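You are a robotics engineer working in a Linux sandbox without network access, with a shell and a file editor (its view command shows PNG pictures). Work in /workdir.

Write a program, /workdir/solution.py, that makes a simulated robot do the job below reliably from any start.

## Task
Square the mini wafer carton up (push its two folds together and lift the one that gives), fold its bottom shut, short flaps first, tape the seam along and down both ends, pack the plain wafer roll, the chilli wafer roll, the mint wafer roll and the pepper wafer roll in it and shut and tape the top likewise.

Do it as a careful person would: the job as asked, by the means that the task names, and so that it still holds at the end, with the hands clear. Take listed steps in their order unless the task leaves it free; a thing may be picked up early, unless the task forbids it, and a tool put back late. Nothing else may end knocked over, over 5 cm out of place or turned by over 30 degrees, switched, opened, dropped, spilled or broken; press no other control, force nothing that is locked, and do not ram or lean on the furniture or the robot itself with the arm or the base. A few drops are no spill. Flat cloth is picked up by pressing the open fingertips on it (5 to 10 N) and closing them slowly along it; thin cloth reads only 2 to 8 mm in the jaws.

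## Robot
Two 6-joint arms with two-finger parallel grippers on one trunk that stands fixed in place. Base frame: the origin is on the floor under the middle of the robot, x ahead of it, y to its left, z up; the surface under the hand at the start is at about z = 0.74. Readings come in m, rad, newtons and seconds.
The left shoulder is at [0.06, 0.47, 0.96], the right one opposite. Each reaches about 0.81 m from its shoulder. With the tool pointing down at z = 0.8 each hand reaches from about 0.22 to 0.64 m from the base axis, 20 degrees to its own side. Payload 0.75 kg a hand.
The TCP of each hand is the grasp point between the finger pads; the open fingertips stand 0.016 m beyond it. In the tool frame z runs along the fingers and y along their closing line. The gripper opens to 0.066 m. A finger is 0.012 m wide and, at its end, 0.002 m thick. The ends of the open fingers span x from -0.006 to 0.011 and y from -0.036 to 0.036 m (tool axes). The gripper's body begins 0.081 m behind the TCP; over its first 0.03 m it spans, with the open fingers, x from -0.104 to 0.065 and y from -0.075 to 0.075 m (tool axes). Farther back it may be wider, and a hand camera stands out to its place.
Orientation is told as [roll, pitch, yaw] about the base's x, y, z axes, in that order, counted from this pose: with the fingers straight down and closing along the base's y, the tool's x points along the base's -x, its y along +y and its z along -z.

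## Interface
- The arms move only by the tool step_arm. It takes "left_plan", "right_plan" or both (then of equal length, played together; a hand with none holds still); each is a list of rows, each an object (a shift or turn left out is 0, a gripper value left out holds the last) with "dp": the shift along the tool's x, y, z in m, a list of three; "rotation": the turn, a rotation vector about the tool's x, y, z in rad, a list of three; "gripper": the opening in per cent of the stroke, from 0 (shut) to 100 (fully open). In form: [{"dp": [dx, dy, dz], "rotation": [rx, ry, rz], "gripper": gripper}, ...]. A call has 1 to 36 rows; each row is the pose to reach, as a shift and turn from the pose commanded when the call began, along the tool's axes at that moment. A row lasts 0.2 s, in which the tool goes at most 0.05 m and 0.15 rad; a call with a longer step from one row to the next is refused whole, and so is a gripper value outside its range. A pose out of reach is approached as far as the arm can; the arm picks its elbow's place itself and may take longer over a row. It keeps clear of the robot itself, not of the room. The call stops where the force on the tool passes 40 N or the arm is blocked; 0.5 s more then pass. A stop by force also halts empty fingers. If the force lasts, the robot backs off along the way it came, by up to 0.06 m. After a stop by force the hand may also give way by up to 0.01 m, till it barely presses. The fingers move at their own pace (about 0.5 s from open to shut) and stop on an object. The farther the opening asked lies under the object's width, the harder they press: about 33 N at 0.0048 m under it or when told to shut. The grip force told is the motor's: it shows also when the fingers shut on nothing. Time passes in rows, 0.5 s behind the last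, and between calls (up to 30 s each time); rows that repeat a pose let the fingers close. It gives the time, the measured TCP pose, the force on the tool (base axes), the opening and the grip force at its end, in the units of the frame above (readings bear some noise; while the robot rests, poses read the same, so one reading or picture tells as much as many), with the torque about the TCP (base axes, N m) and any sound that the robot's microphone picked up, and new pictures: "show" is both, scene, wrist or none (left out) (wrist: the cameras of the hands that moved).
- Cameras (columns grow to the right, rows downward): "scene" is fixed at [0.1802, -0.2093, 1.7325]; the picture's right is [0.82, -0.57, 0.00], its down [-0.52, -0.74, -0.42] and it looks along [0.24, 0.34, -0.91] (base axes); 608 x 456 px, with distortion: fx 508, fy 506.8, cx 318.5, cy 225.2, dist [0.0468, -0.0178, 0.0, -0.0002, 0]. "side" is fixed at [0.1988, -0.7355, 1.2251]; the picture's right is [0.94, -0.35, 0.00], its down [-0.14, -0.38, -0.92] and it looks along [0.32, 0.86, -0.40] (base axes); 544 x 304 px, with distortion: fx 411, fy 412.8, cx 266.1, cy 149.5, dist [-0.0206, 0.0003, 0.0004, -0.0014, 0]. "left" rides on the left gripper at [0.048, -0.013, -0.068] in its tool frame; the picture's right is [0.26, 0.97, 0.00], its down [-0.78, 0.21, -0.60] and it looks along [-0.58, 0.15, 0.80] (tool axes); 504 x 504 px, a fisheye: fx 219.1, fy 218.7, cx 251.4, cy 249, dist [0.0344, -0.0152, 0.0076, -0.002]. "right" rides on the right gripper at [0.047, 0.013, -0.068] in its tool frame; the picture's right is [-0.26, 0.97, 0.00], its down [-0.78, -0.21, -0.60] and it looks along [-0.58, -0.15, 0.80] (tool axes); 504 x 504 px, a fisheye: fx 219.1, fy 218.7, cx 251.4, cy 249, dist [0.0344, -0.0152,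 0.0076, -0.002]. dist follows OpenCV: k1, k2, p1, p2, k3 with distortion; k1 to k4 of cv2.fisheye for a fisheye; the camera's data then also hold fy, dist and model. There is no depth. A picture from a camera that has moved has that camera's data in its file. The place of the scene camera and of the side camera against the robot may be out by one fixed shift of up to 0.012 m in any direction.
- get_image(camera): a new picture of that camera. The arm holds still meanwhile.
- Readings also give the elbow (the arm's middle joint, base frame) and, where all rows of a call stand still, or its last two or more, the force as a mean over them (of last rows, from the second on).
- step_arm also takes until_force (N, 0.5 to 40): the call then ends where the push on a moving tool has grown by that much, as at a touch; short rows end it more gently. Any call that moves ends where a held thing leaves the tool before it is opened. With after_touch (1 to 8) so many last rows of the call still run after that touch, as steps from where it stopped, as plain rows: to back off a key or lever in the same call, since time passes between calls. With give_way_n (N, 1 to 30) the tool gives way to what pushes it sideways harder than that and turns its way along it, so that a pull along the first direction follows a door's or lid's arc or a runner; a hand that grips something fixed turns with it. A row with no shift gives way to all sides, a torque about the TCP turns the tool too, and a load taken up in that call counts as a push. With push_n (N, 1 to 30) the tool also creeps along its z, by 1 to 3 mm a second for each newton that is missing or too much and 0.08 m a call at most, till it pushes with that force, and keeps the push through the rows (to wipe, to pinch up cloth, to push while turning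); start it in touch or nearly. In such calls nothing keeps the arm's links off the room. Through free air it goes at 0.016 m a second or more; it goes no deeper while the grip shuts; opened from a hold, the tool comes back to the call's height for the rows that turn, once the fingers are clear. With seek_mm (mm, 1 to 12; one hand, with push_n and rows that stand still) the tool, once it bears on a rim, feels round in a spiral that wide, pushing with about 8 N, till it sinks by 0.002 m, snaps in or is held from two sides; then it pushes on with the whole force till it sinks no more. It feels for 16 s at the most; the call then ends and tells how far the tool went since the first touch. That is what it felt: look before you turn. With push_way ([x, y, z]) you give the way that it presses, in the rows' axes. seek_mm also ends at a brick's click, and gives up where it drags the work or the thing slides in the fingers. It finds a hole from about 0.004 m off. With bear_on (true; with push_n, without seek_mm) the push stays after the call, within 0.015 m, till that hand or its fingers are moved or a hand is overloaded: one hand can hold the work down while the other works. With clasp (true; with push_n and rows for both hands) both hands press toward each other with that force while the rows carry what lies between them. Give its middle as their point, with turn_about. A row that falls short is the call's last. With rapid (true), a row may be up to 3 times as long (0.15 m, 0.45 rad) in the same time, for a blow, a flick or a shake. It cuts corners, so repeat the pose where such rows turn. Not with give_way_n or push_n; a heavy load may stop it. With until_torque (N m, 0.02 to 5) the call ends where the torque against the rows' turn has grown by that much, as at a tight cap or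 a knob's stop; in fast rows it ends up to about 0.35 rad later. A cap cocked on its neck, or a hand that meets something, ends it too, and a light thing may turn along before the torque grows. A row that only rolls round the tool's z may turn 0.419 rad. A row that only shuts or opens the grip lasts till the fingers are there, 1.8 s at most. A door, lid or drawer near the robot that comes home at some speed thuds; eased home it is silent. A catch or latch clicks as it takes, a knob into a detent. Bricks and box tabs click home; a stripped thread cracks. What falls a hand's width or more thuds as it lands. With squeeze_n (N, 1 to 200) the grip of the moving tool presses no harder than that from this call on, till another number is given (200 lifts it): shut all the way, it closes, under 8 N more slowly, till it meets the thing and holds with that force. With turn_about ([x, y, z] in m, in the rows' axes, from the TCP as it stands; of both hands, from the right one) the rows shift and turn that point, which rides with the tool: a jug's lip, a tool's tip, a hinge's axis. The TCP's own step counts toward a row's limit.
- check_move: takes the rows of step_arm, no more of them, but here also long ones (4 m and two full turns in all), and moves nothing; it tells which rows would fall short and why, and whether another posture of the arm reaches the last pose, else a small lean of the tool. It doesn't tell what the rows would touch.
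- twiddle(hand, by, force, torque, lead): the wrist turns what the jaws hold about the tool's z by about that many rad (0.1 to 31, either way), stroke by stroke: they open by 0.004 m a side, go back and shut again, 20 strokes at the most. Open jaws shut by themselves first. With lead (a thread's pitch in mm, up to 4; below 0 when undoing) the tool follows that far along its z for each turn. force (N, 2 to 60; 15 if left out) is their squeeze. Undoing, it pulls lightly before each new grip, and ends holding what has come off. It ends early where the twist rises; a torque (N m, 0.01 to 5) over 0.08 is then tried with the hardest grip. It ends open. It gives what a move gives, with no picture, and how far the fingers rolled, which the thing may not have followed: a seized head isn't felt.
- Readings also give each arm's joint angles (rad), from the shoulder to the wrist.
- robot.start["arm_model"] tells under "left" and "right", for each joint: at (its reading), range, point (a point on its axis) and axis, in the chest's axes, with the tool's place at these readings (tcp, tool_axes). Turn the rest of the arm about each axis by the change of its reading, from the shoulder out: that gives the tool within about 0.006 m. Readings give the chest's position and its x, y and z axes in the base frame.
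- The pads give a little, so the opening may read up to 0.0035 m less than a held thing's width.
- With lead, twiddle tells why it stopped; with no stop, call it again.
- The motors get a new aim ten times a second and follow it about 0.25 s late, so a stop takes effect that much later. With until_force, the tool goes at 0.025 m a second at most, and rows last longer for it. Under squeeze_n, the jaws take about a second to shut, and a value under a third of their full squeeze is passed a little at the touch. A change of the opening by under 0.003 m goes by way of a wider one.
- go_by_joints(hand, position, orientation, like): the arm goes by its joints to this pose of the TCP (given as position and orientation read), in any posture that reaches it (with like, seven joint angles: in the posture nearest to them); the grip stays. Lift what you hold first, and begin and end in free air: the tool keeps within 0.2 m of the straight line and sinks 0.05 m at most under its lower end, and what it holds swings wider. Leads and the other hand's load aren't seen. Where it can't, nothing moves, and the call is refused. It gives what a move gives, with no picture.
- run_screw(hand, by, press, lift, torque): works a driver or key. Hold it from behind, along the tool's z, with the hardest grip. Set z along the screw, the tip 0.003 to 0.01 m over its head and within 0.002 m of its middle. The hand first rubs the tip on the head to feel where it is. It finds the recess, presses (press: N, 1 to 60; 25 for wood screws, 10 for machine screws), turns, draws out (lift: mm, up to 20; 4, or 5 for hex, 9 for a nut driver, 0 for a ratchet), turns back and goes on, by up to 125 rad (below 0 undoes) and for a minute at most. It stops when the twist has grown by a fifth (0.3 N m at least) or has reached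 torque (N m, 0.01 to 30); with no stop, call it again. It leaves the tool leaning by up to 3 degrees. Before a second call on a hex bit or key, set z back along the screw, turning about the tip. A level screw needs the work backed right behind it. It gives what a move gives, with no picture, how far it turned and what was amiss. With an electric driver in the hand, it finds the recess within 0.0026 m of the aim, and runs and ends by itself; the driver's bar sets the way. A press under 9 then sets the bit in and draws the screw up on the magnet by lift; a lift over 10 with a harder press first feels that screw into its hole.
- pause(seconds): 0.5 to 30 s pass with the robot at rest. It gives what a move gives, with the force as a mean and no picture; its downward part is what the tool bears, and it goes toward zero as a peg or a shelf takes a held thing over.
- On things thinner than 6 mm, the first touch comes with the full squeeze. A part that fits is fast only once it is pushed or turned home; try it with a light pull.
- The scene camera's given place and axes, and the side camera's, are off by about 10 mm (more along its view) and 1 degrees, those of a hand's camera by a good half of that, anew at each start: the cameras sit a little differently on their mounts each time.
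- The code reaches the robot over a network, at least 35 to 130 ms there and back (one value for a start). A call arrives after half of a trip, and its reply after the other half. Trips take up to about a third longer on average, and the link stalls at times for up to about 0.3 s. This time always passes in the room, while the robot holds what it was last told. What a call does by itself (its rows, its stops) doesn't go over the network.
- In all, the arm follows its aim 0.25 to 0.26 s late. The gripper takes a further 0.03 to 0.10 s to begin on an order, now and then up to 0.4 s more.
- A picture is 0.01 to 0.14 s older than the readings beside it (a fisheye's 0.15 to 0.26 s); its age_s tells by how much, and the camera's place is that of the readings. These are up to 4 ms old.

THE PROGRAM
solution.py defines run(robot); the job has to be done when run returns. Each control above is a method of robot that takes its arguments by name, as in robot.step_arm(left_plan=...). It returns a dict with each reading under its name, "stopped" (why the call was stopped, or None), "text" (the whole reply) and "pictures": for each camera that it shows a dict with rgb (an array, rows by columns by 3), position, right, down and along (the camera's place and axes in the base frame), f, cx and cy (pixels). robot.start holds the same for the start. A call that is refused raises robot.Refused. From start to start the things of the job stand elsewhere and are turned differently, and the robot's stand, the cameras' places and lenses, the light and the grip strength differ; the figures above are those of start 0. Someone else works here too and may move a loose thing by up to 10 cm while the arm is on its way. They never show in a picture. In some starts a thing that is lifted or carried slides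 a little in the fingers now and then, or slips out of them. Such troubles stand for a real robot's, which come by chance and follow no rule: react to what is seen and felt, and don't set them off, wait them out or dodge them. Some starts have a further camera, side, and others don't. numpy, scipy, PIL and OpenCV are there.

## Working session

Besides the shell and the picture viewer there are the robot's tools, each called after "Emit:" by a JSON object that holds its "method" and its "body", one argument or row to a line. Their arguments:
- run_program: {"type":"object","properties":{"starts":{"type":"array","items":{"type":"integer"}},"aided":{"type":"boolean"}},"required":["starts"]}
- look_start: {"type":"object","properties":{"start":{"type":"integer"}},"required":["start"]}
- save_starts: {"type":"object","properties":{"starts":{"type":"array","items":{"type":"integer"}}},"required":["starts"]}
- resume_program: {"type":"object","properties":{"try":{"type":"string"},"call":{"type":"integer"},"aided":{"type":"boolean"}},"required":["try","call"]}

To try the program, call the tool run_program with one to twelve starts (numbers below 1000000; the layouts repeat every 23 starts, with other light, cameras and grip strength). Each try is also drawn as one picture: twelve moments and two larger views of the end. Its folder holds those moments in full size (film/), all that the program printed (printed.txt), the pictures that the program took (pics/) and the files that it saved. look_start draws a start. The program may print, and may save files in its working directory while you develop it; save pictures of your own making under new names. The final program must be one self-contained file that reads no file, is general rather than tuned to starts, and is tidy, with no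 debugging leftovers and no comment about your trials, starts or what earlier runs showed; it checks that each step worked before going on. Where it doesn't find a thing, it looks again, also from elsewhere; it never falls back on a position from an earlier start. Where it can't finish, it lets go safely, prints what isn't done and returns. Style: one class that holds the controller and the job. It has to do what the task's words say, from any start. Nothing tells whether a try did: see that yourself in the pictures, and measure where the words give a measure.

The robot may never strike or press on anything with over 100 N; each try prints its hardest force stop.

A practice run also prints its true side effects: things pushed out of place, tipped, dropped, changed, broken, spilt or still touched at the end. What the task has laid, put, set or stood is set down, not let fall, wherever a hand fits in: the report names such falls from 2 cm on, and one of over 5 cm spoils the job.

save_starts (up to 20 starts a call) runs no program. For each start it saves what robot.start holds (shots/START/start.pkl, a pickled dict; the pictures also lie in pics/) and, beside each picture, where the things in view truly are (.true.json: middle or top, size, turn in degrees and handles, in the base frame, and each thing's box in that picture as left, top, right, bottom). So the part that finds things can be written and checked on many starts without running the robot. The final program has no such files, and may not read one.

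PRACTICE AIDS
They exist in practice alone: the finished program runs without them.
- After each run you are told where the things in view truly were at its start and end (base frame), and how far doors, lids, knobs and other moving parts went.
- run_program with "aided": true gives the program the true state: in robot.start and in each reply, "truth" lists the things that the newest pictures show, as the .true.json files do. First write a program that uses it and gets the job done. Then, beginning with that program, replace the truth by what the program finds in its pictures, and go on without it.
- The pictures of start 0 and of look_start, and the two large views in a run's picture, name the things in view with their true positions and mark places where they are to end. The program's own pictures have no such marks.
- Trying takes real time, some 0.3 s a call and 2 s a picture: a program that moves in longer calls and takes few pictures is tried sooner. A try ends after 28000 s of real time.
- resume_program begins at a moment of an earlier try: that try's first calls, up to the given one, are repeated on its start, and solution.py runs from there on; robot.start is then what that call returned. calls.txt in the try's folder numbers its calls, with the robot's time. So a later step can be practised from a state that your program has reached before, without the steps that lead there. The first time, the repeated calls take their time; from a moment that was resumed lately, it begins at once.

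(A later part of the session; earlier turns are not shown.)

```bash
cd /workdir && cat src/2_vision.py src/3_find.py
```

```text
    # ------------------------------------------------------------------ cameras and calibration

    @staticmethod
    def told_camera(picture):
        axes = np.column_stack([picture['right'], picture['down'], picture['along']])
        return np.array(picture['position']), Rotation.from_matrix(axes).as_matrix()

    def snap(self, hand):
        """A picture from a hand's camera, its fingers blacked out, with the joint readings at which it was taken."""
        picture = self.robot.get_image(camera=hand)['pictures'][hand]
        place, view = self.told_camera(picture)
        axes = view @ self.told_mount[hand][1].T
        q = inverse(hand, (place - axes @ self.told_mount[hand][0], axes), self.read_joints(hand))
        shot = {**picture, 'rgb': picture['rgb'].copy(), 'hand': hand, 'q': self.read_joints(hand) if q is None else q}
        position, axes = forward(hand, shot['q'] + self.offset[hand])
        for side in (-1, 1):
            corners = (FINGER + Y * self.gap(hand) / 2) * [1, side, 1]
            edges = np.vstack([np.linspace(a, b, 9) for a in corners for b in corners])
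            spots = np.column_stack(self.pixels(shot, position + edges @ axes.T))
            cv2.fillConvexPoly(shot['rgb'], cv2.convexHull(np.clip(spots, -200, 700).astype(np.int32)), (0, 0, 0))
        return shot

    def camera(self, shot):
        """Where the camera of a shot truly was."""
        hand = shot['hand']
        position, axes = forward(hand, shot['q'] + self.offset[hand])
        return position + axes @ self.mount[hand][0], axes @ self.mount[hand][1]

    def pixels(self, shot, points):
        place, view = self.camera(shot)
        x, y, z = np.moveaxis((points - place) @ view, -1, 0)
        radius = np.hypot(x, y) + 1e-9
        angle = np.arctan2(radius, z)
        bent = angle * np.polyval([*shot['dist'][::-1], 1], angle ** 2)
        scale = np.where(angle < 1.3, bent, 9) / radius
        return ((shot['f'] * x * scale + shot['cx']).astype(np.float32),
                (shot['fy'] * y * scale + shot['cy']).astype(np.float32))

    def sample(self, shot, points):
        """The colours that a shot shows at a grid of points."""
        return cv2.remap(np.ascontiguousarray(shot['rgb']), *self.pixels(shot, points), cv2.INTER_LINEAR)

    @staticmethod
    def grid(origin, across, down, width, height):
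        columns, rows = np.meshgrid(np.arange(width), np.arange(height))
        return origin + columns[..., None] * across + rows[..., None] * down

    def features(self, shot, plane):
        """Marks in a shot that is flattened onto a plane: their spots, descriptors, places and rays."""
        grey = cv2.cvtColor(self.sample(shot, self.grid(*plane)), cv2.COLOR_RGB2GRAY)
        block = np.ones((9, 9), np.uint8)
        lit = cv2.erode((cv2.morphologyEx(grey, cv2.MORPH_CLOSE, block) > 60).astype(np.uint8), block)
        sift = cv2.SIFT_create(contrastThreshold=0.03)
        marks = list({mark.pt: mark for mark in sift.detect(grey, lit) if mark.size < 14}.values())
        if len(marks) < 10:
            return None
        for mark in marks:
            mark.angle = 0
        marks, codes = sift.compute(grey, marks)
        spots = np.array([mark.pt for mark in marks]) - 0.25
        places = plane[0] + spots @ np.array(plane[1:3])
        place, view = self.camera(shot)
        rays = (places - place) @ view
        return spots, np.sqrt(codes / (codes.sum(axis=1, keepdims=True) + 1)), places, \
            rays / np.linalg.norm(rays, axis=1, keepdims=True)

    @staticmethod
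    def matches(a, b):
        likeness = a[1] @ b[1].T * (np.linalg.norm(a[0][:, None] - b[0], axis=2) < 80)
        first, second = np.arange(len(likeness)), likeness.argmax(axis=1)
        best, mutual = likeness[first, second], likeness.argmax(axis=0)[second] == first
        likeness[first, second] = 0
        good = mutual & (best > 0.88) & (1 - best < 0.6 * (1 - likeness.max(axis=1)))
        if good.sum() < 10:
            return []
        first, second = first[good], second[good]
        agree = cv2.findHomography(a[0][first], b[0][second], cv2.RANSAC, 3.0)[1].ravel() > 0
        return list(zip(first[agree], second[agree])) if agree.sum() >= 10 else []

    def landmarks(self, shots):
        """Marks on the table and the leaflet that three or more shots show: (shot, landmark, ray) and places."""
        slope = X * cos(60) + Z * sin(60)
        planes = [(np.array([0.68, 0.42, 0.75]), -Y / 1000, -X / 1000, 880, 520),
                  (np.array([0.67, 0.35, TABLE]) + slope * 0.34, -Y / 1000, -slope / 1000, 700, 380)]
        sightings, places = [], []
        for plane in planes:
            found = {k: marks for k, shot in enumerate(shots) if (marks := self.features(shot, plane))}
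            groups = {}
            for m in found:
                for n in (n for n in found if n < m):
                    for i, j in self.matches(found[m], found[n]):
                        group = groups.get((m, i), frozenset([(m, i)])) | groups.get((n, j), frozenset([(n, j)]))
                        groups.update(dict.fromkeys(group, group))
            for group in set(groups.values()):
                if len(group) >= 3 and len({k for k, _ in group}) == len(group):
                    sightings += [(k, len(places), *found[k][3][i]) for k, i in group]
                    places.append(np.median([found[k][2][i] for k, i in group], axis=0))
        return np.array(sightings), np.array(places)

    def adjust(self, shots, sightings, places):
        """Fit the joints' offsets and the cameras' mounts to the sightings. Gives their errors and the places."""
        seen_in, landmark, rays = sightings[:, 0].astype(int), sightings[:, 1].astype(int), sightings[:, 2:]
        spread = np.array(([0.02] * 3 + [0.05] * 3 + [0.004] * 3 + [0.008] * 3) * 2
                          + ([0.0004] * 3 + [0.001] * 3) * len(shots))
        state = np.zeros(len(spread))

        def blocks(values, columns, count):
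            return sparse.bsr_matrix((values, columns, np.arange(len(values) + 1)),
                                     shape=(3 * len(values), values.shape[2] * count)).tocsr()

        def adopt():
            for hand, values in zip(HANDS, state[:24].reshape(2, 12)):
                self.offset[hand] = values[:6].copy()
                self.mount[hand] = self.told_mount[hand][0] + values[6:9], rotation(values[9:]) @ self.told_mount[hand][1]

        for tolerance in (0.1, 0.05, 0.02, 0.01, 0.005, 0.003, 0.003, 0.003, 0.003):
            adopt()
            chain = np.hstack([np.zeros((6 * len(shots), 24)), np.eye(6 * len(shots))])
            eyes, views = [], []
            for k, (shot, jitter) in enumerate(zip(shots, state[24:].reshape(-1, 6))):
                hand, (place, view) = shot['hand'], self.camera(shot)
                q = shot['q'] + self.offset[hand]
                (position, axes), joints = forward(hand, q), jacobian(hand, q)
                joints[:3] += np.cross(joints[3:].T, place - position).T
                column = 12 * HANDS.index(hand)
                chain[6 * k:6 * k + 6, column:column + 12] = np.hstack([joints, np.kron(np.eye(2), axes)])
                eyes.append(place + jitter[:3])
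                views.append(rotation(jitter[3:]) @ view)
            seen = np.einsum('nij,nj->ni', np.array(views)[seen_in], rays)
            toward = places[landmark] - np.array(eyes)[seen_in]
            reach = np.linalg.norm(toward, axis=1, keepdims=True)
            toward /= reach
            errors = np.linalg.norm(toward - seen, axis=1)
            weight = 500 / np.sqrt(1 + (errors / tolerance) ** 2)[:, None, None]
            by_place = weight * (np.eye(3) - toward[:, :, None] * toward[:, None, :]) / reach[:, :, None]
            by_camera = np.concatenate([-by_place, weight * np.cross(np.eye(3), seen[:, None])], axis=2)
            miss = (weight[:, 0] * (toward - seen)).ravel()
            cameras, points = blocks(by_camera, seen_in, len(shots)), blocks(by_place, landmark, len(places))
            firmness = np.tile(np.eye(3) * 400, (len(places), 1, 1))
            np.add.at(firmness, landmark, np.einsum('nki,nkj->nij', by_place, by_place))
            slack = blocks(np.linalg.inv(firmness), np.arange(len(places)), len(places))
            link = cameras.T @ points
            normal = chain.T @ (cameras.T @ cameras - link @ slack @ link.T).toarray() @ chain
            slope = chain.T @ (cameras.T @ miss - link @ (slack @ (points.T @ miss)))
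            step = -np.linalg.solve(normal + np.diag(spread ** -2), slope + state / spread ** 2)
            state += step
            places = places - (slack @ (points.T @ miss + link.T @ (chain @ step))).reshape(-1, 3)
        adopt()
        return errors, places

    def calibrate(self):
        """Learn how far the joints' readings and the cameras' told places are off, from views of the table."""
        shots = []
        self.travel({hand: self.rest_pose(hand, STROKE) for hand in HANDS})
        for hand in HANDS:
            for posture in CALIBRATION_POSTURES:
                self.travel({hand: (*forward(hand, posture), None)})
                shots.append(self.snap(hand))
            self.travel({hand: self.rest_pose(hand)})
            table = np.vstack([self.sample(shot, self.grid(np.array([0.2, -0.4, TABLE]), X / 100, Y / 100, 42, 80))
                               for shot in shots if shot['hand'] == hand]).reshape(-1, 3)
            tints = -np.diff(np.log(table[table.min(axis=1) > 70] + 8.0), axis=1)
            white = np.zeros(2)
            for width in (0.25, 0.15, 0.08):
                white = np.median(tints[np.linalg.norm(tints - white, axis=1) < width], axis=0)
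            self.white[hand] = white
        sightings, places = self.landmarks(shots)
        if len(sightings) < 400:
            raise RuntimeError('too few landmarks to calibrate on')
        errors, places = self.adjust(shots, sightings, places)
        for hand in HANDS:
            self.aim[hand] = forward(hand, self.joints[hand] + self.offset[hand])
        agreeing = np.bincount(sightings[errors < 0.006, 0].astype(int), minlength=len(shots))
        if (errors < 0.006).mean() < 0.85 or (agreeing.reshape(2, -1) >= 15).sum(axis=1).min() < 5:
            raise RuntimeError('the calibration views disagree')
        leaflet = places[(places[:, 0] > 0.6) & (places[:, 2] > 0.81) & (np.abs(places[:, 1]) < 0.2)]
        if len(leaflet) > 20:
            self.leaflet_foot = np.percentile(leaflet[:, 0] - (leaflet[:, 2] - TABLE) * cos(60) / sin(60), 15)
        return shots

    def look(self, hands, target, reach=0.28, lean=35, bearing=0):
        """Pictures of a spot from each hand's own side, turned round the spot by `bearing`."""
        goals = {}
        for hand in hands:
            for more, out in ((0, 0), (8, 0), (8, 0.04), (16, 0.04), (-15, 0), (24, 0.08), (-30, 0), (30, 0.15)):
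                away = heading(SIDE[hand] * (105 + bearing)) * sin(lean + more) + Z * cos(lean + more)
                axes = frame(-away, -X)
                goals[hand] = target + away * (reach + out) - axes @ self.mount[hand][0], axes, STROKE
                if self.solve(hand, goals[hand], margin=0.1) is not None \
                        and self.clearance(hand, goals[hand])[[0, 1, 2, -1]].min() > 0.02:
                    break
        self.travel(goals)
        return [self.snap(hand) for hand in hands]


    # ------------------------------------------------------------------ finding the things

    @staticmethod
    def box_frame(box):
        """The carton's middle and its axes: along it, from its near to its far wall, and toward its lower flaps."""
        along = heading(box['yaw'])
        across = turn(along, box['roll']) @ Z
        height = box['z'] if box['roll'] else TABLE + CARD + WIDTH / 2 * sin(box['shear'])
        return np.array([box['x'], box['y'], height]), np.column_stack([along, across, np.cross(along, across)])

    def box_walls(self, box):
        """For each wall: its middle, the way along it and the way out of the carton."""
        centre, axes = self.box_frame(box)
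        along, slant = axes[:, 0], axes[:, 1] * sin(box['shear']) - axes[:, 0] * cos(box['shear'])
        walls = {}
        for name, reach, edge in (('near', -slant * WIDTH, along), ('far', slant * WIDTH, along),
                                  ('left', along * LENGTH, slant), ('right', -along * LENGTH, slant)):
            out = unit(reach - edge * (reach @ edge))
            walls[name] = centre + (reach + out * CARD) / 2, edge, out
        return walls

    def box_slabs(self, box):
        down, slabs = self.box_frame(box)[1][:, 2], []
        for name, (middle, edge, out) in self.box_walls(box).items():
            half, hinge = (WIDTH / 2, SHORT_HINGE) if name in HANDS else (LENGTH / 2, LONG_HINGE)
            slabs.append(slab(middle, edge * half, out * CARD / 2, down * hinge))
            for way, angle in ((-down, box[name]), (down, box['lower'])):
                flap = way * cos(angle) - out * sin(angle)
                slabs.append(slab(middle + way * hinge + flap * FLAP / 2, edge * (half - 0.003), flap * FLAP / 2,
                                  np.cross(edge, flap) * CARD / 2))
        return slabs

    @staticmethod
    def gun_frame(gun):
        """The middle of the gun's handle and its axes: toward the nose, toward the roll and along the roll's axle."""
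        axes = turn(Z, gun['yaw']) @ turn(Y, gun['pitch']) @ turn(X, gun['roll'])
        return np.array([gun['x'], gun['y'], gun['z']]), axes

    def gun_parts(self, gun):
        origin, axes = self.gun_frame(gun)
        return [(origin + part @ axes.T, colour) for part, colour in GUN_PARTS]

    def tints(self, shot, points):
        """Hue and saturation at a grid of points, and where the picture is light enough to tell them."""
        rgb = self.sample(shot, points)
        red, yellow = np.moveaxis(-np.diff(np.log(rgb + 8.0), axis=-1) - self.white[shot['hand']], -1, 0)
        saturation = np.hypot(red, yellow)
        lit = (rgb.max(axis=-1) > np.where(saturation > 0.2, 20, 52)).astype(np.uint8)
        lit = cv2.erode(cv2.dilate(lit, np.ones((3, 3), np.uint8)), np.ones((5, 5), np.uint8))
        return np.degrees(np.arctan2(yellow, red)), saturation, lit

    def shares(self, shot, points, colours):
        """How much of each colour a grid of points shows, and where no other thing is in the way."""
        hue, saturation, lit = self.tints(shot, points)
        shares = []
        for colour in colours:
            low, high, pale, full = COLOURS[colour]
            shares.append(((hue - low) % 360 < high - low) * ramp(saturation, pale, full))
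        shares = np.stack(shares, axis=-1).astype(np.float32)
        foreign = ((saturation > 0.3) & (shares.max(axis=-1) == 0)).astype(np.uint8)
        return shares, lit * (1 - cv2.dilate(foreign, np.ones((3, 3), np.uint8))).astype(np.float32)

    def fit(self, shots, parts_of, guess, spread, sizes=(60, 120, 240)):
        """Fit a model's outline to the shots. `parts_of(state)` lists convex parts with their colours, and `spread`
        tells how far the free entries of the state may be off. Gives the state and the share of the outline that fits."""
        state, names = dict(guess), list(spread)
        prior = np.array([spread[name] for name in names])
        colours = sorted({colour for _, colour in parts_of(state)})

        def corners(candidate):
            return np.vstack([part for part, _ in parts_of(candidate)])

        def smooth(image):
            return cv2.GaussianBlur(image, (0, 0), 1.6).reshape(*image.shape[:2], -1)

        def drawn(candidate, place, axes, focal, size):
            canvas = np.zeros((3 * size, 3 * size, 3), np.uint8)
            for part, colour in sorted(parts_of(candidate), key=lambda p: -np.linalg.norm(p[0].mean(axis=0) - place)):
                local = (part - place) @ axes
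                spots = (local[:, :2] / np.maximum(local[:, 2:], 0.03) * focal + size / 2) * 3 + 1
                cv2.fillConvexPoly(canvas, cv2.convexHull(np.round(spots * 16).astype(np.int32)),
                                   (np.eye(3)[colours.index(colour)] * 255).tolist(), shift=4)
            small = cv2.resize(canvas, (size, size), interpolation=cv2.INTER_AREA)
            return smooth(small[..., :len(colours)].astype(np.float32) / 255)

        for size in sizes:
            points = corners(state)
            centre = (points.max(axis=0) + points.min(axis=0)) / 2
            radius = np.linalg.norm(points - centre, axis=1).max() * (1.1 + 20 / size)
            nudges = [2 * radius / size / np.abs(corners({**state, name: state[name] + 1e-4}) - points).max() * 1e-4
                      for name in names]
            views = []
            for shot in shots:
                place = self.camera(shot)[0]
                axes, focal = frame(centre - place, X), size / 2 * np.linalg.norm(centre - place) / radius
                fine = 480 // size
                step = axes[:, :2].T / focal / fine
                rays = self.grid(place + axes[:, 2] - step.sum(axis=0) * (240 + (fine - 1) / 2), *step, 480, 480)
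                shares, known = self.shares(shot, rays, colours)
                shares, known = (cv2.resize(image, (size, size), interpolation=cv2.INTER_AREA)
                                 for image in (shares * known[..., None], known))
                known = smooth(known)
                views.append(((place, axes, focal, size), smooth(shares) / (known + 1e-3), ramp(known, 0.6, 0.95)))
            for _ in range(6):
                normal = np.diag(np.append(prior, 0.5) ** -2)
                slope = np.append([guess[name] - state[name] for name in names] / prior ** 2, 0)
                fitting = shown = 1e-9
                for view, seen, known in views:
                    model = drawn(state, *view)
                    band = (model > 0.03) & (model < 0.97)
                    miss, edge = (seen - model)[band], (model * (1 - model))[band]
                    columns = [((drawn({**state, name: state[name] + nudge}, *view)
                                 - drawn({**state, name: state[name] - nudge}, *view)) / (2 * nudge))[band]
                               for name, nudge in zip(names, nudges)] + [edge]
                    weight = (known * (0.02 + smooth(seen * (1 - seen))))[band] / (1 + (miss / 0.35) ** 2)
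                    columns = np.array(columns)
                    normal += columns * weight @ columns.T * 20
                    slope += columns @ (weight * miss) * 20
                    edge = edge * np.broadcast_to(known, band.shape)[band] * (edge > 0.2)
                    fitting, shown = fitting + edge @ (np.abs(miss) < 0.3), shown + edge.sum()
                steps = np.linalg.solve(normal, slope)[:-1] / nudges
                for name, nudge, change in zip(names, nudges, np.clip(steps, -3, 3)):
                    state[name] += change * nudge
                if np.abs(steps).max() < 0.1:
                    break
        return state, fitting / shown

    def patch(self, shots, colour, size, near, radius):
        """The middle and heading of the patch of a colour that best fits `size` on the level of `near`, or None."""
        count = int(radius * 1000)
        points = self.grid(near - (X + Y) * radius, X * 0.002, Y * 0.002, count, count)
        found, seen = 0, 1e-6
        for shot in shots:
            toward = self.camera(shot)[0] - points
            weight = self.tints(shot, points)[2] * (toward[..., 2] / np.linalg.norm(toward, axis=-1)) ** 8
            found, seen = found + self.shares(shot, points, [colour])[0][..., 0] * weight, seen + weight
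        mask = cv2.medianBlur((found / seen > 0.5).astype(np.uint8), 3)
        pieces = cv2.findContours(mask, cv2.RETR_EXTERNAL, cv2.CHAIN_APPROX_SIMPLE)[0]
        pieces = sorted((piece for piece in pieces if cv2.contourArea(piece) > 20), key=cv2.contourArea, reverse=True)
        best, least = None, 0.03
        for group in pieces[:6]:
            for piece in pieces:
                joined = np.vstack([group, piece])
                if (np.sort(cv2.minAreaRect(joined)[1])[::-1] * 0.002 < np.array(size) + 0.015).all():
                    group = joined
            middle, sides, angle = cv2.minAreaRect(group)
            misfit = np.linalg.norm(np.sort(sides)[::-1] * 0.002 - size)
            if misfit < least:
                least = misfit
                best = points[0, 0] + np.append(middle, 0) * 0.002, (angle + 90 * (sides[1] > sides[0])) % 180
        return best

    def box_parts(self, box):
        return [(corners, 'card') for corners in self.box_slabs(box)]

    def fit_box(self, shots, guesses):
        """The carton as it fits the shots from one of the guesses, or from beside them; None if nothing fits."""
        best, most = None, 0.58
        for shift in [0 * X] + [heading(angle) * 0.07 for angle in range(0, 360, 60)]:
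            for guess in guesses:
                spread = {'x': 0.05, 'y': 0.05, 'yaw': 15}
                if guess['lower'] == 0 and guess['shear'] > 10:
                    spread['shear'] = 15
                spread.update({flap: 15 for flap in ('near', 'far') if guess[flap] > 10})
                guess = {**guess, 'x': guess['x'] + shift[0], 'y': guess['y'] + shift[1]}
                box, fitting = self.fit(shots, self.box_parts, guess, spread)
                if fitting > most:
                    best, most = box, fitting
            if most > 0.7:
                break
        return best

    def find_box(self, *changes, hands=HANDS):
        """Look at the carton, which may have undergone any one of the `changes`."""
        hands = [hand for hand in hands if not self.holding(hand)]
        guesses = [{**self.box, **change} for change in changes or [{}]]
        self.box = guesses[0]
        for bearing, reach in ((0, 0.34), (25, 0.38), (-25, 0.38)):
            box = self.fit_box(self.look(hands, self.box_frame(self.box)[0], reach, 35, bearing), guesses)
            if box:
                self.box = box
                return
        raise RuntimeError('the carton is not to be made out')

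    def approach_box(self, row_of, hands=HANDS):
        """Bring the hands to `row_of(hand)` by the carton, and see from there that it has not been moved."""
        eyes = [hand for hand in hands if not self.holding(hand)] or [hand for hand in HANDS if hand not in hands]
        for _ in range(3):
            self.travel({hand: row_of(hand) for hand in hands})
            box, fitting = self.fit([self.snap(hand) for hand in eyes], self.box_parts, self.box,
                                    {'x': 0.02, 'y': 0.02, 'yaw': 5})
            moved = np.abs(np.vstack(self.box_slabs(box)) - np.vstack(self.box_slabs(self.box))).max()
            self.note('approach', moved, fitting)
            if moved < 0.012 and fitting > 0.5:
                return
            self.find_box()
        raise RuntimeError('the carton does not stay in its place')

    def fit_gun(self, shots, near, radius):
        """The gun as it lies on the table, or None."""
        hub = self.patch(shots, 'red', (0.074, 0.074), np.array([*near[:2], TABLE + 0.055]), radius)
        handle = hub and self.patch(shots, 'red', (0.132, 0.035), hub[0] - Z * 0.025, 0.21)
        if not handle:
            return None
        x, y, _ = handle[0]
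        yaw = math.degrees(math.atan2(hub[0][1] - y, hub[0][0] - x)) - 12.6
        gun, fitting = self.fit(shots, self.gun_parts, dict(x=x, y=y, z=TABLE + 0.029, yaw=yaw, pitch=0, roll=0),
                                {'x': 0.02, 'y': 0.02, 'yaw': 8})
        return gun if fitting > 0.45 else None

    def fit_roll(self, shots, name, near, radius):
        return self.patch(shots, name, (0.102, 0.052), np.array([*near[:2], TABLE + ROLL_RADIUS]), radius)

    def search(self, hand, name, finder, near, shots=()):
        """What `finder(shots)` finds in the given shots or, failing that, in new ones from round a spot."""
        found = shots and finder(shots)
        for shift, reach in ((0 * X, 0.25), (X * 0.08, 0.33), (-X * 0.08, 0.33), (X * 0.17, 0.33), (-X * 0.15, 0.33)):
            found = found or finder(self.look([hand], near + shift, reach, 10))
        if not found:
            raise RuntimeError(f'the {name} is nowhere to be seen')
        return found

    def survey(self, shots):
        """Find the flat carton, the gun and the rolls."""
        middle, right, left = (np.array([0.42, y, TABLE + 0.012]) for y in (0, -0.36, 0.3))
        label, yaw = self.search('right', 'carton', lambda s: self.patch(s, 'label', (0.235, 0.07), middle, 0.33),
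                                 middle, shots)
        x, y, _ = label + heading(yaw) * WIDTH / 2
        self.box = dict(x=x, y=y, z=TABLE, yaw=yaw, roll=0, shear=2, lower=0, **dict.fromkeys(FLAPS, 0))
        self.gun = self.search('right', 'tape gun', lambda s: self.fit_gun(s, right, 0.3), right, shots)
        self.gun_place = dict(self.gun)
        for name in ROLLS:
            self.rolls[name] = self.search('left', f'{name} roll', lambda s: self.fit_roll(s, name, left, 0.3), left, shots)
        self.find_box()

    def room(self, points, but=None):
        """How far points keep from the gun and from the rolls on the table, `but` one."""
        bars = [(middle - heading(yaw) * 0.033, middle + heading(yaw) * 0.033, 0.029, 0.05)
                for name, (middle, yaw) in self.rolls.items() if name != but and name not in self.packed]
        origin, axes = self.gun_frame(self.gun)
        bars += [(origin + axes[:, :2] @ a, origin + axes[:, :2] @ b, radius, height) for a, b, radius, height in (
            ((-0.058, 0), (0.07, 0), 0.013, 0.046), ((0.124, 0.028), (0.126, 0.028), 0.054, 0.058),
            ((0.17, 0), (0.229, -0.031), 0.02, 0.056))]
        least = np.inf
        for start, end, radius, height in bars:
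            offsets, run = (points - start)[:, :2], (end - start)[:2]
            aside = np.linalg.norm(offsets - np.outer(np.clip(offsets @ run / (run @ run), 0, 1), run), axis=1)
            least = min(least, np.maximum(aside - radius, points[:, 2] - TABLE - height).min())
        return least
```

```bash
cd /workdir && cat src/4_square.py src/5_shut.py
```

```text
    # ------------------------------------------------------------------ squaring the carton up

    def fold_row(self, hand, box, out=0.0, up=0.0):
        """Leaning fingertips `out` from a fold and `up` over the table; they straddle a fold that has already risen."""
        outward, risen = heading(box['yaw']) * SIDE[hand], hand == 'right' and box['shear'] > FLAT
        spot = np.array([box['x'], box['y'], TABLE + 0.0015 + up]) \
            + outward * ((LENGTH + WIDTH * cos(box['shear'])) / 2 + 0.003 + out)
        axes = frame(-outward * sin(23) - Z * cos(23), heading(box['yaw'] + 90))
        return tip_at(spot + (Z * (WIDTH * sin(box['shear']) - 0.004) - outward * 0.008) * risen, axes,
                      0.0185 if risen else 0.003)

    def fold_room(self, box):
        """How far hands at the flat carton's folds keep from the other things."""
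        points = []
        for hand in HANDS:
            position, axes, gap = self.fold_row(hand, box, 0.012)
            backs = [(x, side * (gap / 2 + 0.002 + 0.27 * back), TIP - back)
                     for x in (-0.012, 0.012) for side in (-1, 1) for back in np.linspace(0, 0.08, 9)]
            points.append(position + np.vstack([backs, HAND_HULL[7:]]) @ axes.T)
        return self.room(np.vstack(points))

    def slide_room(self, start, end):
        """How far the flat carton keeps from the other things as it slides from one place to another."""
        rim = np.array([(u, v) for u in np.linspace(-0.193, 0.193, 21) for v in np.linspace(-0.115, 0.115, 13)
                        if abs(u) > 0.19 or abs(v) > 0.11])
        points = []
        for share in np.linspace(0.2, 1, 5):
            x, y, yaw = (start[key] + (end[key] - start[key]) * share for key in ('x', 'y', 'yaw'))
            points.append((x, y, TABLE) + rim @ [heading(yaw), heading(yaw + 90)])
        return self.room(np.vstack(points))

    def squaring_site(self):
        """The best place for squaring the flat carton up."""
        def merit(site):
            return (min(self.fold_room(site), 0.015) + min(self.slide_room(self.box, site), 0.012)
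                    - 0.04 * abs(site['x'] - 0.365) - 0.01 * abs(site['y'] + 0.04) - 0.0001 * abs(site['yaw'] - 90))

        return max(({**self.box, 'x': x, 'y': y, 'yaw': yaw} for x in np.arange(0.335, 0.4, 0.015)
                    for y in np.arange(-0.1, 0.03, 0.008) for yaw in (85, 90, 95)), key=merit)

    def placed_well(self):
        return (abs(self.box['x'] - 0.365) < 0.045 and abs(self.box['yaw'] - 90) < 10
                and self.fold_room(self.box) > min(0.004, self.fold_room(self.squaring_site()) - 0.005))

    def slide_flat(self):
        """Slide the flat carton, under a fingertip of each hand, to where there is room at both folds."""
        def row(hand, x, y, yaw, height):
            outward = heading(yaw) * SIDE[hand]
            axes = frame(-outward * sin(10) - Z * cos(10), heading(yaw + 90))
            return tip_at(np.array([x, y, TABLE + 0.009 + height]) + outward * 0.13, axes, 0)

        self.approach_box(lambda hand: row(hand, self.box['x'], self.box['y'], self.box['yaw'], 0.1))
        site = self.squaring_site()
        start, end = ([box[key] for key in ('x', 'y', 'yaw')] for box in (self.box, site))
        self.sweep(row, [start + [0.1], start + [0.015], start + [0]], 4)
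        self.press(dict.fromkeys(HANDS, -Z * 7))
        self.sweep(row, [start + [0], end + [0]], 16, hold=2)
        self.release(dict.fromkeys(HANDS, Z * 0.08))
        self.find_box(site)

    def square_up(self):
        """Push the folds together, lift the one that gives, and bend the walls well past square."""
        self.approach_box(lambda hand: self.fold_row(hand, self.box, 0.008, 0.1))
        box, along, flat = self.box, heading(self.box['yaw']), self.box['shear'] < FLAT
        corner = np.array([box['x'], box['y'], TABLE + CARD]) + along * ((LENGTH + WIDTH * cos(box['shear'])) / 2 + 0.008)
        axes = self.aim['right'][1]

        def fold(angle):
            return corner - along * (LENGTH + WIDTH * cos(angle)) + Z * WIDTH * sin(angle)

        def arc(*angles):
            gaps = [0.003 + 0.0155 * round(2 * ramp(angle, 40, 70)) / 2 if flat else 0.0185 for angle in angles]
            return [tip_at(fold(angle) + axes[:, 1] * (-gap / 2 if flat else 0.005), axes, gap)
                    for angle, gap in zip(angles, gaps)]

        self.move({hand: self.fold_row(hand, box, 0.008, 0.02) for hand in HANDS})
        self.move({'left': self.fold_row('left', box, 0.008, 0.001), 'right': self.fold_row('right', box, 0.008, 0.004)},
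                  speed=0.005, push={'left': -Z * 6})
        self.move({'right': self.fold_row('right', box, -0.01, 0.004)}, speed=0.004)
        self.press({'left': -along * 9 - Z * 6, 'right': along * (14 if flat else 2)})
        if flat:
            self.check('pressed')
            self.shift({'right': -Z * 0.004}, speed=0.002, hold=2)
            self.shift({'right': Z * 0.034 + along * 0.003}, speed=0.004)
            self.check('lifted')
        self.move({'right': arc(*np.arange(72, max(box['shear'], 15), -10.4)[::-1])}, speed=0.012, rise=4,
                  push={'right': unit(corner - fold(60)) * 10})
        self.check('72')
        self.press({'right': along * 8 - Z * 22})
        self.release({'left': along * 0.05 + Z * 0.11})
        self.move({'right': arc(84, 96)}, speed=0.012, push={'right': along * 3 - Z * 22})
        self.move({'right': arc(106, 112)}, speed=0.012, push={'right': along * 2 - Z * 12})
        for angle in (117, 122, 128, 134):
            self.move({'right': arc(angle)}, speed=0.006, hold=2)
            if (self.pose('right')[0] + axes[:, 2] * TIP)[2] < fold(126)[2]:
                break
        self.call('pause', seconds=6)
        self.check('122')
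        self.move({'right': arc(115, 105, 95, 82)}, speed=0.015, push={'right': 0 * Z}, rise=1)
        self.release({'right': Z * 0.06 - along * 0.06})
        x, y, _ = (corner + fold(83)) / 2
        self.find_box({'x': x, 'y': y, 'shear': 83}, {'shear': 45}, {})

    def clasp_row(self, hand, x, y, z, yaw, roll, slope, out=0.001):
        """A shut fingertip on an end wall: `roll` turns the hand about its fingers, which point down by `slope`."""
        along = heading(yaw)
        inward = -along * SIDE[hand]
        axes = turn(np.cross(Z, inward), slope) @ turn(along, roll) @ frame(inward, Z)
        return tip_at(np.array([x, y, z]) - inward * (END + out), axes, 0)

    def clasp(self, up):
        """Take the carton between a fingertip of each hand, `up` over its middle. Gives the key of that clasp."""
        def key(higher):
            return *(self.box_frame(self.box)[0] + Z * (up + higher)), self.box['yaw'], -90, 25

        self.approach_box(lambda hand: self.clasp_row(hand, *key(0.07), 0.07))
        self.sweep(self.clasp_row, [(*key(0.07), 0.07), (*key(0.005), 0.025), (*key(0), 0.001)], 5)
        self.press({hand: -heading(self.box['yaw']) * SIDE[hand] * 10 for hand in HANDS})
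        return key(0)

    def carry(self, keys, rows, **options):
        """Move the clasped carton, having felt that it is between the fingertips."""
        left, right = (position + axes[:, 2] * TIP for position, axes in map(self.pose, HANDS))
        if np.linalg.norm(left - right) < 2 * END - 0.01:
            raise RuntimeError('the carton is not between the fingertips')
        self.sweep(self.clasp_row, keys, rows, push={'left': -Y * 10, 'right': Y * 10}, **options)

    def unclasp(self):
        self.release({hand: Y * SIDE[hand] * 0.025 + Z * 0.005 for hand in HANDS}, speed=0.01)
        self.shift({hand: Y * SIDE[hand] * 0.04 + Z * 0.09 for hand in HANDS})

    def stand_up(self):
        """Stand the squared carton with its bottom flaps up."""
        (x, y), z, start = CLOSING_SITE, TABLE + LONG_HINGE + FLAP, self.clasp(0.015)
        lifted, turned = (x, y, TABLE + 0.17, 90, -90, 12), (x + 0.015, y, TABLE + 0.16, 90, 0, 12)
        self.carry([start, (*start[:2], TABLE + 0.13, start[3], -90, 18), lifted], 5)
        self.carry([lifted, turned], 15)
        self.check('turned')
        self.carry([turned, (x + 0.015, y, z - 0.002, 90, 0, 20)], 8, hold=2)
        self.unclasp()
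        self.find_box({'x': x, 'y': y, 'z': z, 'yaw': 90, 'roll': 90}, {})

    def turn_over(self):
        """Stand the carton on its taped bottom."""
        (x, y), z, start = PACKING_SITE, TABLE + LONG_HINGE + CARD / 2, self.clasp(-0.02)
        lifted, turned = ((*start[:2], TABLE + 0.16, 90, roll, 12) for roll in (-90, 90))
        self.carry([start, lifted], 7)
        self.carry([lifted, turned], 30)
        self.check('turned')
        self.carry([turned, (x, y, z + 0.035, 90, 90, 30), (x, y, z + 0.016, 90, 90, 40)], 7, hold=2)
        self.check('down')
        self.unclasp()
        self.find_box({'x': x, 'y': y, 'z': z, 'yaw': 90, 'lower': 90, **dict.fromkeys(FLAPS, 0)}, {})

    # ------------------------------------------------------------------ shutting the flaps

    def flap_row(self, hand, name, angle, radius=0.055, off=0.004, along=0.0):
        """A shut fingertip `off` the outside of an upper flap that is folded in by `angle`."""
        middle, edge, out = self.box_walls(self.box)[name]
        inward = -heading(self.box['yaw']) * SIDE[hand]
        if name in HANDS:
            hinge, out, axes = middle + Z * SHORT_HINGE, -inward, frame(inward * sin(50) - Z * cos(50), -X)
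        else:
            upright = Z * cos(18) + out * sin(18)
            hinge, axes = middle + Z * LONG_HINGE + edge * along, frame(inward * sin(40) - upright * cos(40), upright)
        return tip_at(hinge + (Z * cos(angle) - out * sin(angle)) * radius + (out * cos(angle) + Z * sin(angle)) * off,
                      axes, 0)

    def rim_row(self, hand, aside, lean, twist, gap, out=0.0, up=0.0):
        """A finger that lies over an end's rim, `aside` from its middle, and holds the short flap down. The hand
        leans toward the robot and twists, so that its other finger can fold the far long flap."""
        middle, edge, _ = self.box_walls(self.box)[hand]
        inward, far = -heading(self.box['yaw']) * SIDE[hand], heading(self.box['yaw'] - 90)
        far, upright = far * cos(lean) + Z * sin(lean), Z * cos(lean) - far * sin(lean)
        fingers, back = inward * sin(54) - upright * cos(54), inward * cos(54) + upright * sin(54)
        across, back = far * cos(twist) + back * sin(twist), back * cos(twist) - far * sin(twist)
        rim = middle + edge * aside + Z * (SHORT_HINGE + up) - inward * out
        return tip_at(rim + fingers * 0.036 + back * 0.0108 + across * (gap / 2 + 0.0117), frame(fingers, back), gap)

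    def crease_short_flaps(self):
        """Bend both short flaps well in, so that they spring back only part of the way. This squares the walls."""
        def row(hand, angle, radius=0.05, off=0.004):
            return self.flap_row(hand, hand, angle, radius, off)

        self.approach_box(lambda hand: row(hand, 0, 0.08, 0.05))
        self.sweep(row, [(0, 0.08, 0.05), (0, 0.05, 0.02), (0, 0.05, 0.004)], 3)
        self.sweep(row, [(0,), (112,)], 14, hold=8)
        self.check('creased')
        self.sweep(row, [(112, 0.05, 0.004), (60, 0.05, 0.02), (40, 0.06, 0.06)], 4)
        self.find_box({'left': 56, 'right': 56, 'shear': 87}, {'left': 56}, {'right': 56}, {})

    def shut_flaps(self):
        """Hold the short flaps down, fold the long ones over them and press these flat."""
        def row(hand, lean, twist, gap, out, up):
            if hand == 'left':
                return self.rim_row(hand, -0.041, 0, 0, 0, out, up)
            return self.rim_row(hand, 0.021, lean, twist, gap, out, up)

        over, down = (8, 12, STROKE, 0.04, 0.07), (8, 12, STROKE, 0, RIM)
        half, most, whole = (25, 25, 0.062, 0, RIM), (37, 34, 0.045, 0, RIM), (39, 35, 0.03, 0, RIM)
        self.approach_box(lambda hand: row(hand, *over))
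        self.sweep(row, [over, (8, 12, STROKE, 0.005, 0.03), down], 5)
        self.press(dict.fromkeys(HANDS, -Z * 11))
        self.check('short')
        self.sweep(row, [down, half, most, whole], 4, ['right'])
        self.check('far')
        self.release({'left': heading(self.box['yaw']) * 0.06 + Z * 0.09})
        self.move({'left': [self.flap_row('left', 'near', 0, 0.11, 0.03, -0.01),
                            self.flap_row('left', 'near', 0, 0.06, 0.025, -0.01)]})
        self.move({'left': [self.flap_row('left', 'near', angle, 0.06, 0.005, -0.01) for angle in (0, 20, 40)]}, 0.008)
        self.check('near40')
        self.move({'left': [self.flap_row('left', 'near', angle, 0.055, 0.003, -0.01) for angle in (65, 90)]}, 0.008,
                  push={'left': -Z * 12})
        self.check('near90')
        self.sweep(row, [whole, most, half], 3, ['right'], push={'right': 0 * Z})
        self.sweep(row, [half, (25, 25, 0.062, 0.06, 0.045), (25, 25, 0.062, 0.06, 0.12)], 4, ['right'])
        self.find_box({'near': 90, 'far': 30, 'left': 90, 'right': 90, 'shear': 91}, hands=['right'])
        self.travel({'right': self.flap_row('right', 'far', 25, 0.11, 0.03, -0.03)})
        self.move({'right': self.flap_row('right', 'far', 25, 0.058, 0.012, -0.03)})
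        self.move({'right': [self.flap_row('right', 'far', angle, along=-0.03) for angle in (35, 50, 70, 90)]}, 0.008,
                  push={'right': -Z * 9})
        self.check('both')
        self.call('pause', seconds=10)
        self.release(dict.fromkeys(HANDS, Z * 0.1))
        self.find_box({'near': 52, 'far': 52, 'left': 87, 'right': 87})

    def turn_box(self, x, y, yaw):
        """Take the standing carton between two fingertips and slide it round on the table."""
        def row(hand, x, y, yaw, out, up):
            bearing = 90 + (yaw - 90) * {'left': 0.8, 'right': 0.45}[hand]
            axes = frame(-heading(bearing) * SIDE[hand] * sin(27) - Z * cos(27), -Z * SIDE[hand])
            return tip_at(np.array([x, y, self.box['z'] + up]) + heading(yaw) * SIDE[hand] * (END + out), axes, 0)

        self.approach_box(lambda hand: row(hand, self.box['x'], self.box['y'], self.box['yaw'], 0.035, 0.13))
        start, end = [self.box[key] for key in ('x', 'y', 'yaw')], [x, y, yaw]
        self.sweep(row, [start + [0.035, 0.13], start + [0.025, 0.013], start + [-0.002, 0.013]], 5)
        self.sweep(row, [start + [-0.002, 0.013], end + [-0.002, 0.013]], 18, hold=2)
        self.sweep(row, [end + [-0.002, 0.013], end + [0.025, 0.016], end + [0.035, 0.13]], 4)
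        self.find_box({'x': x, 'y': y, 'yaw': yaw})
```

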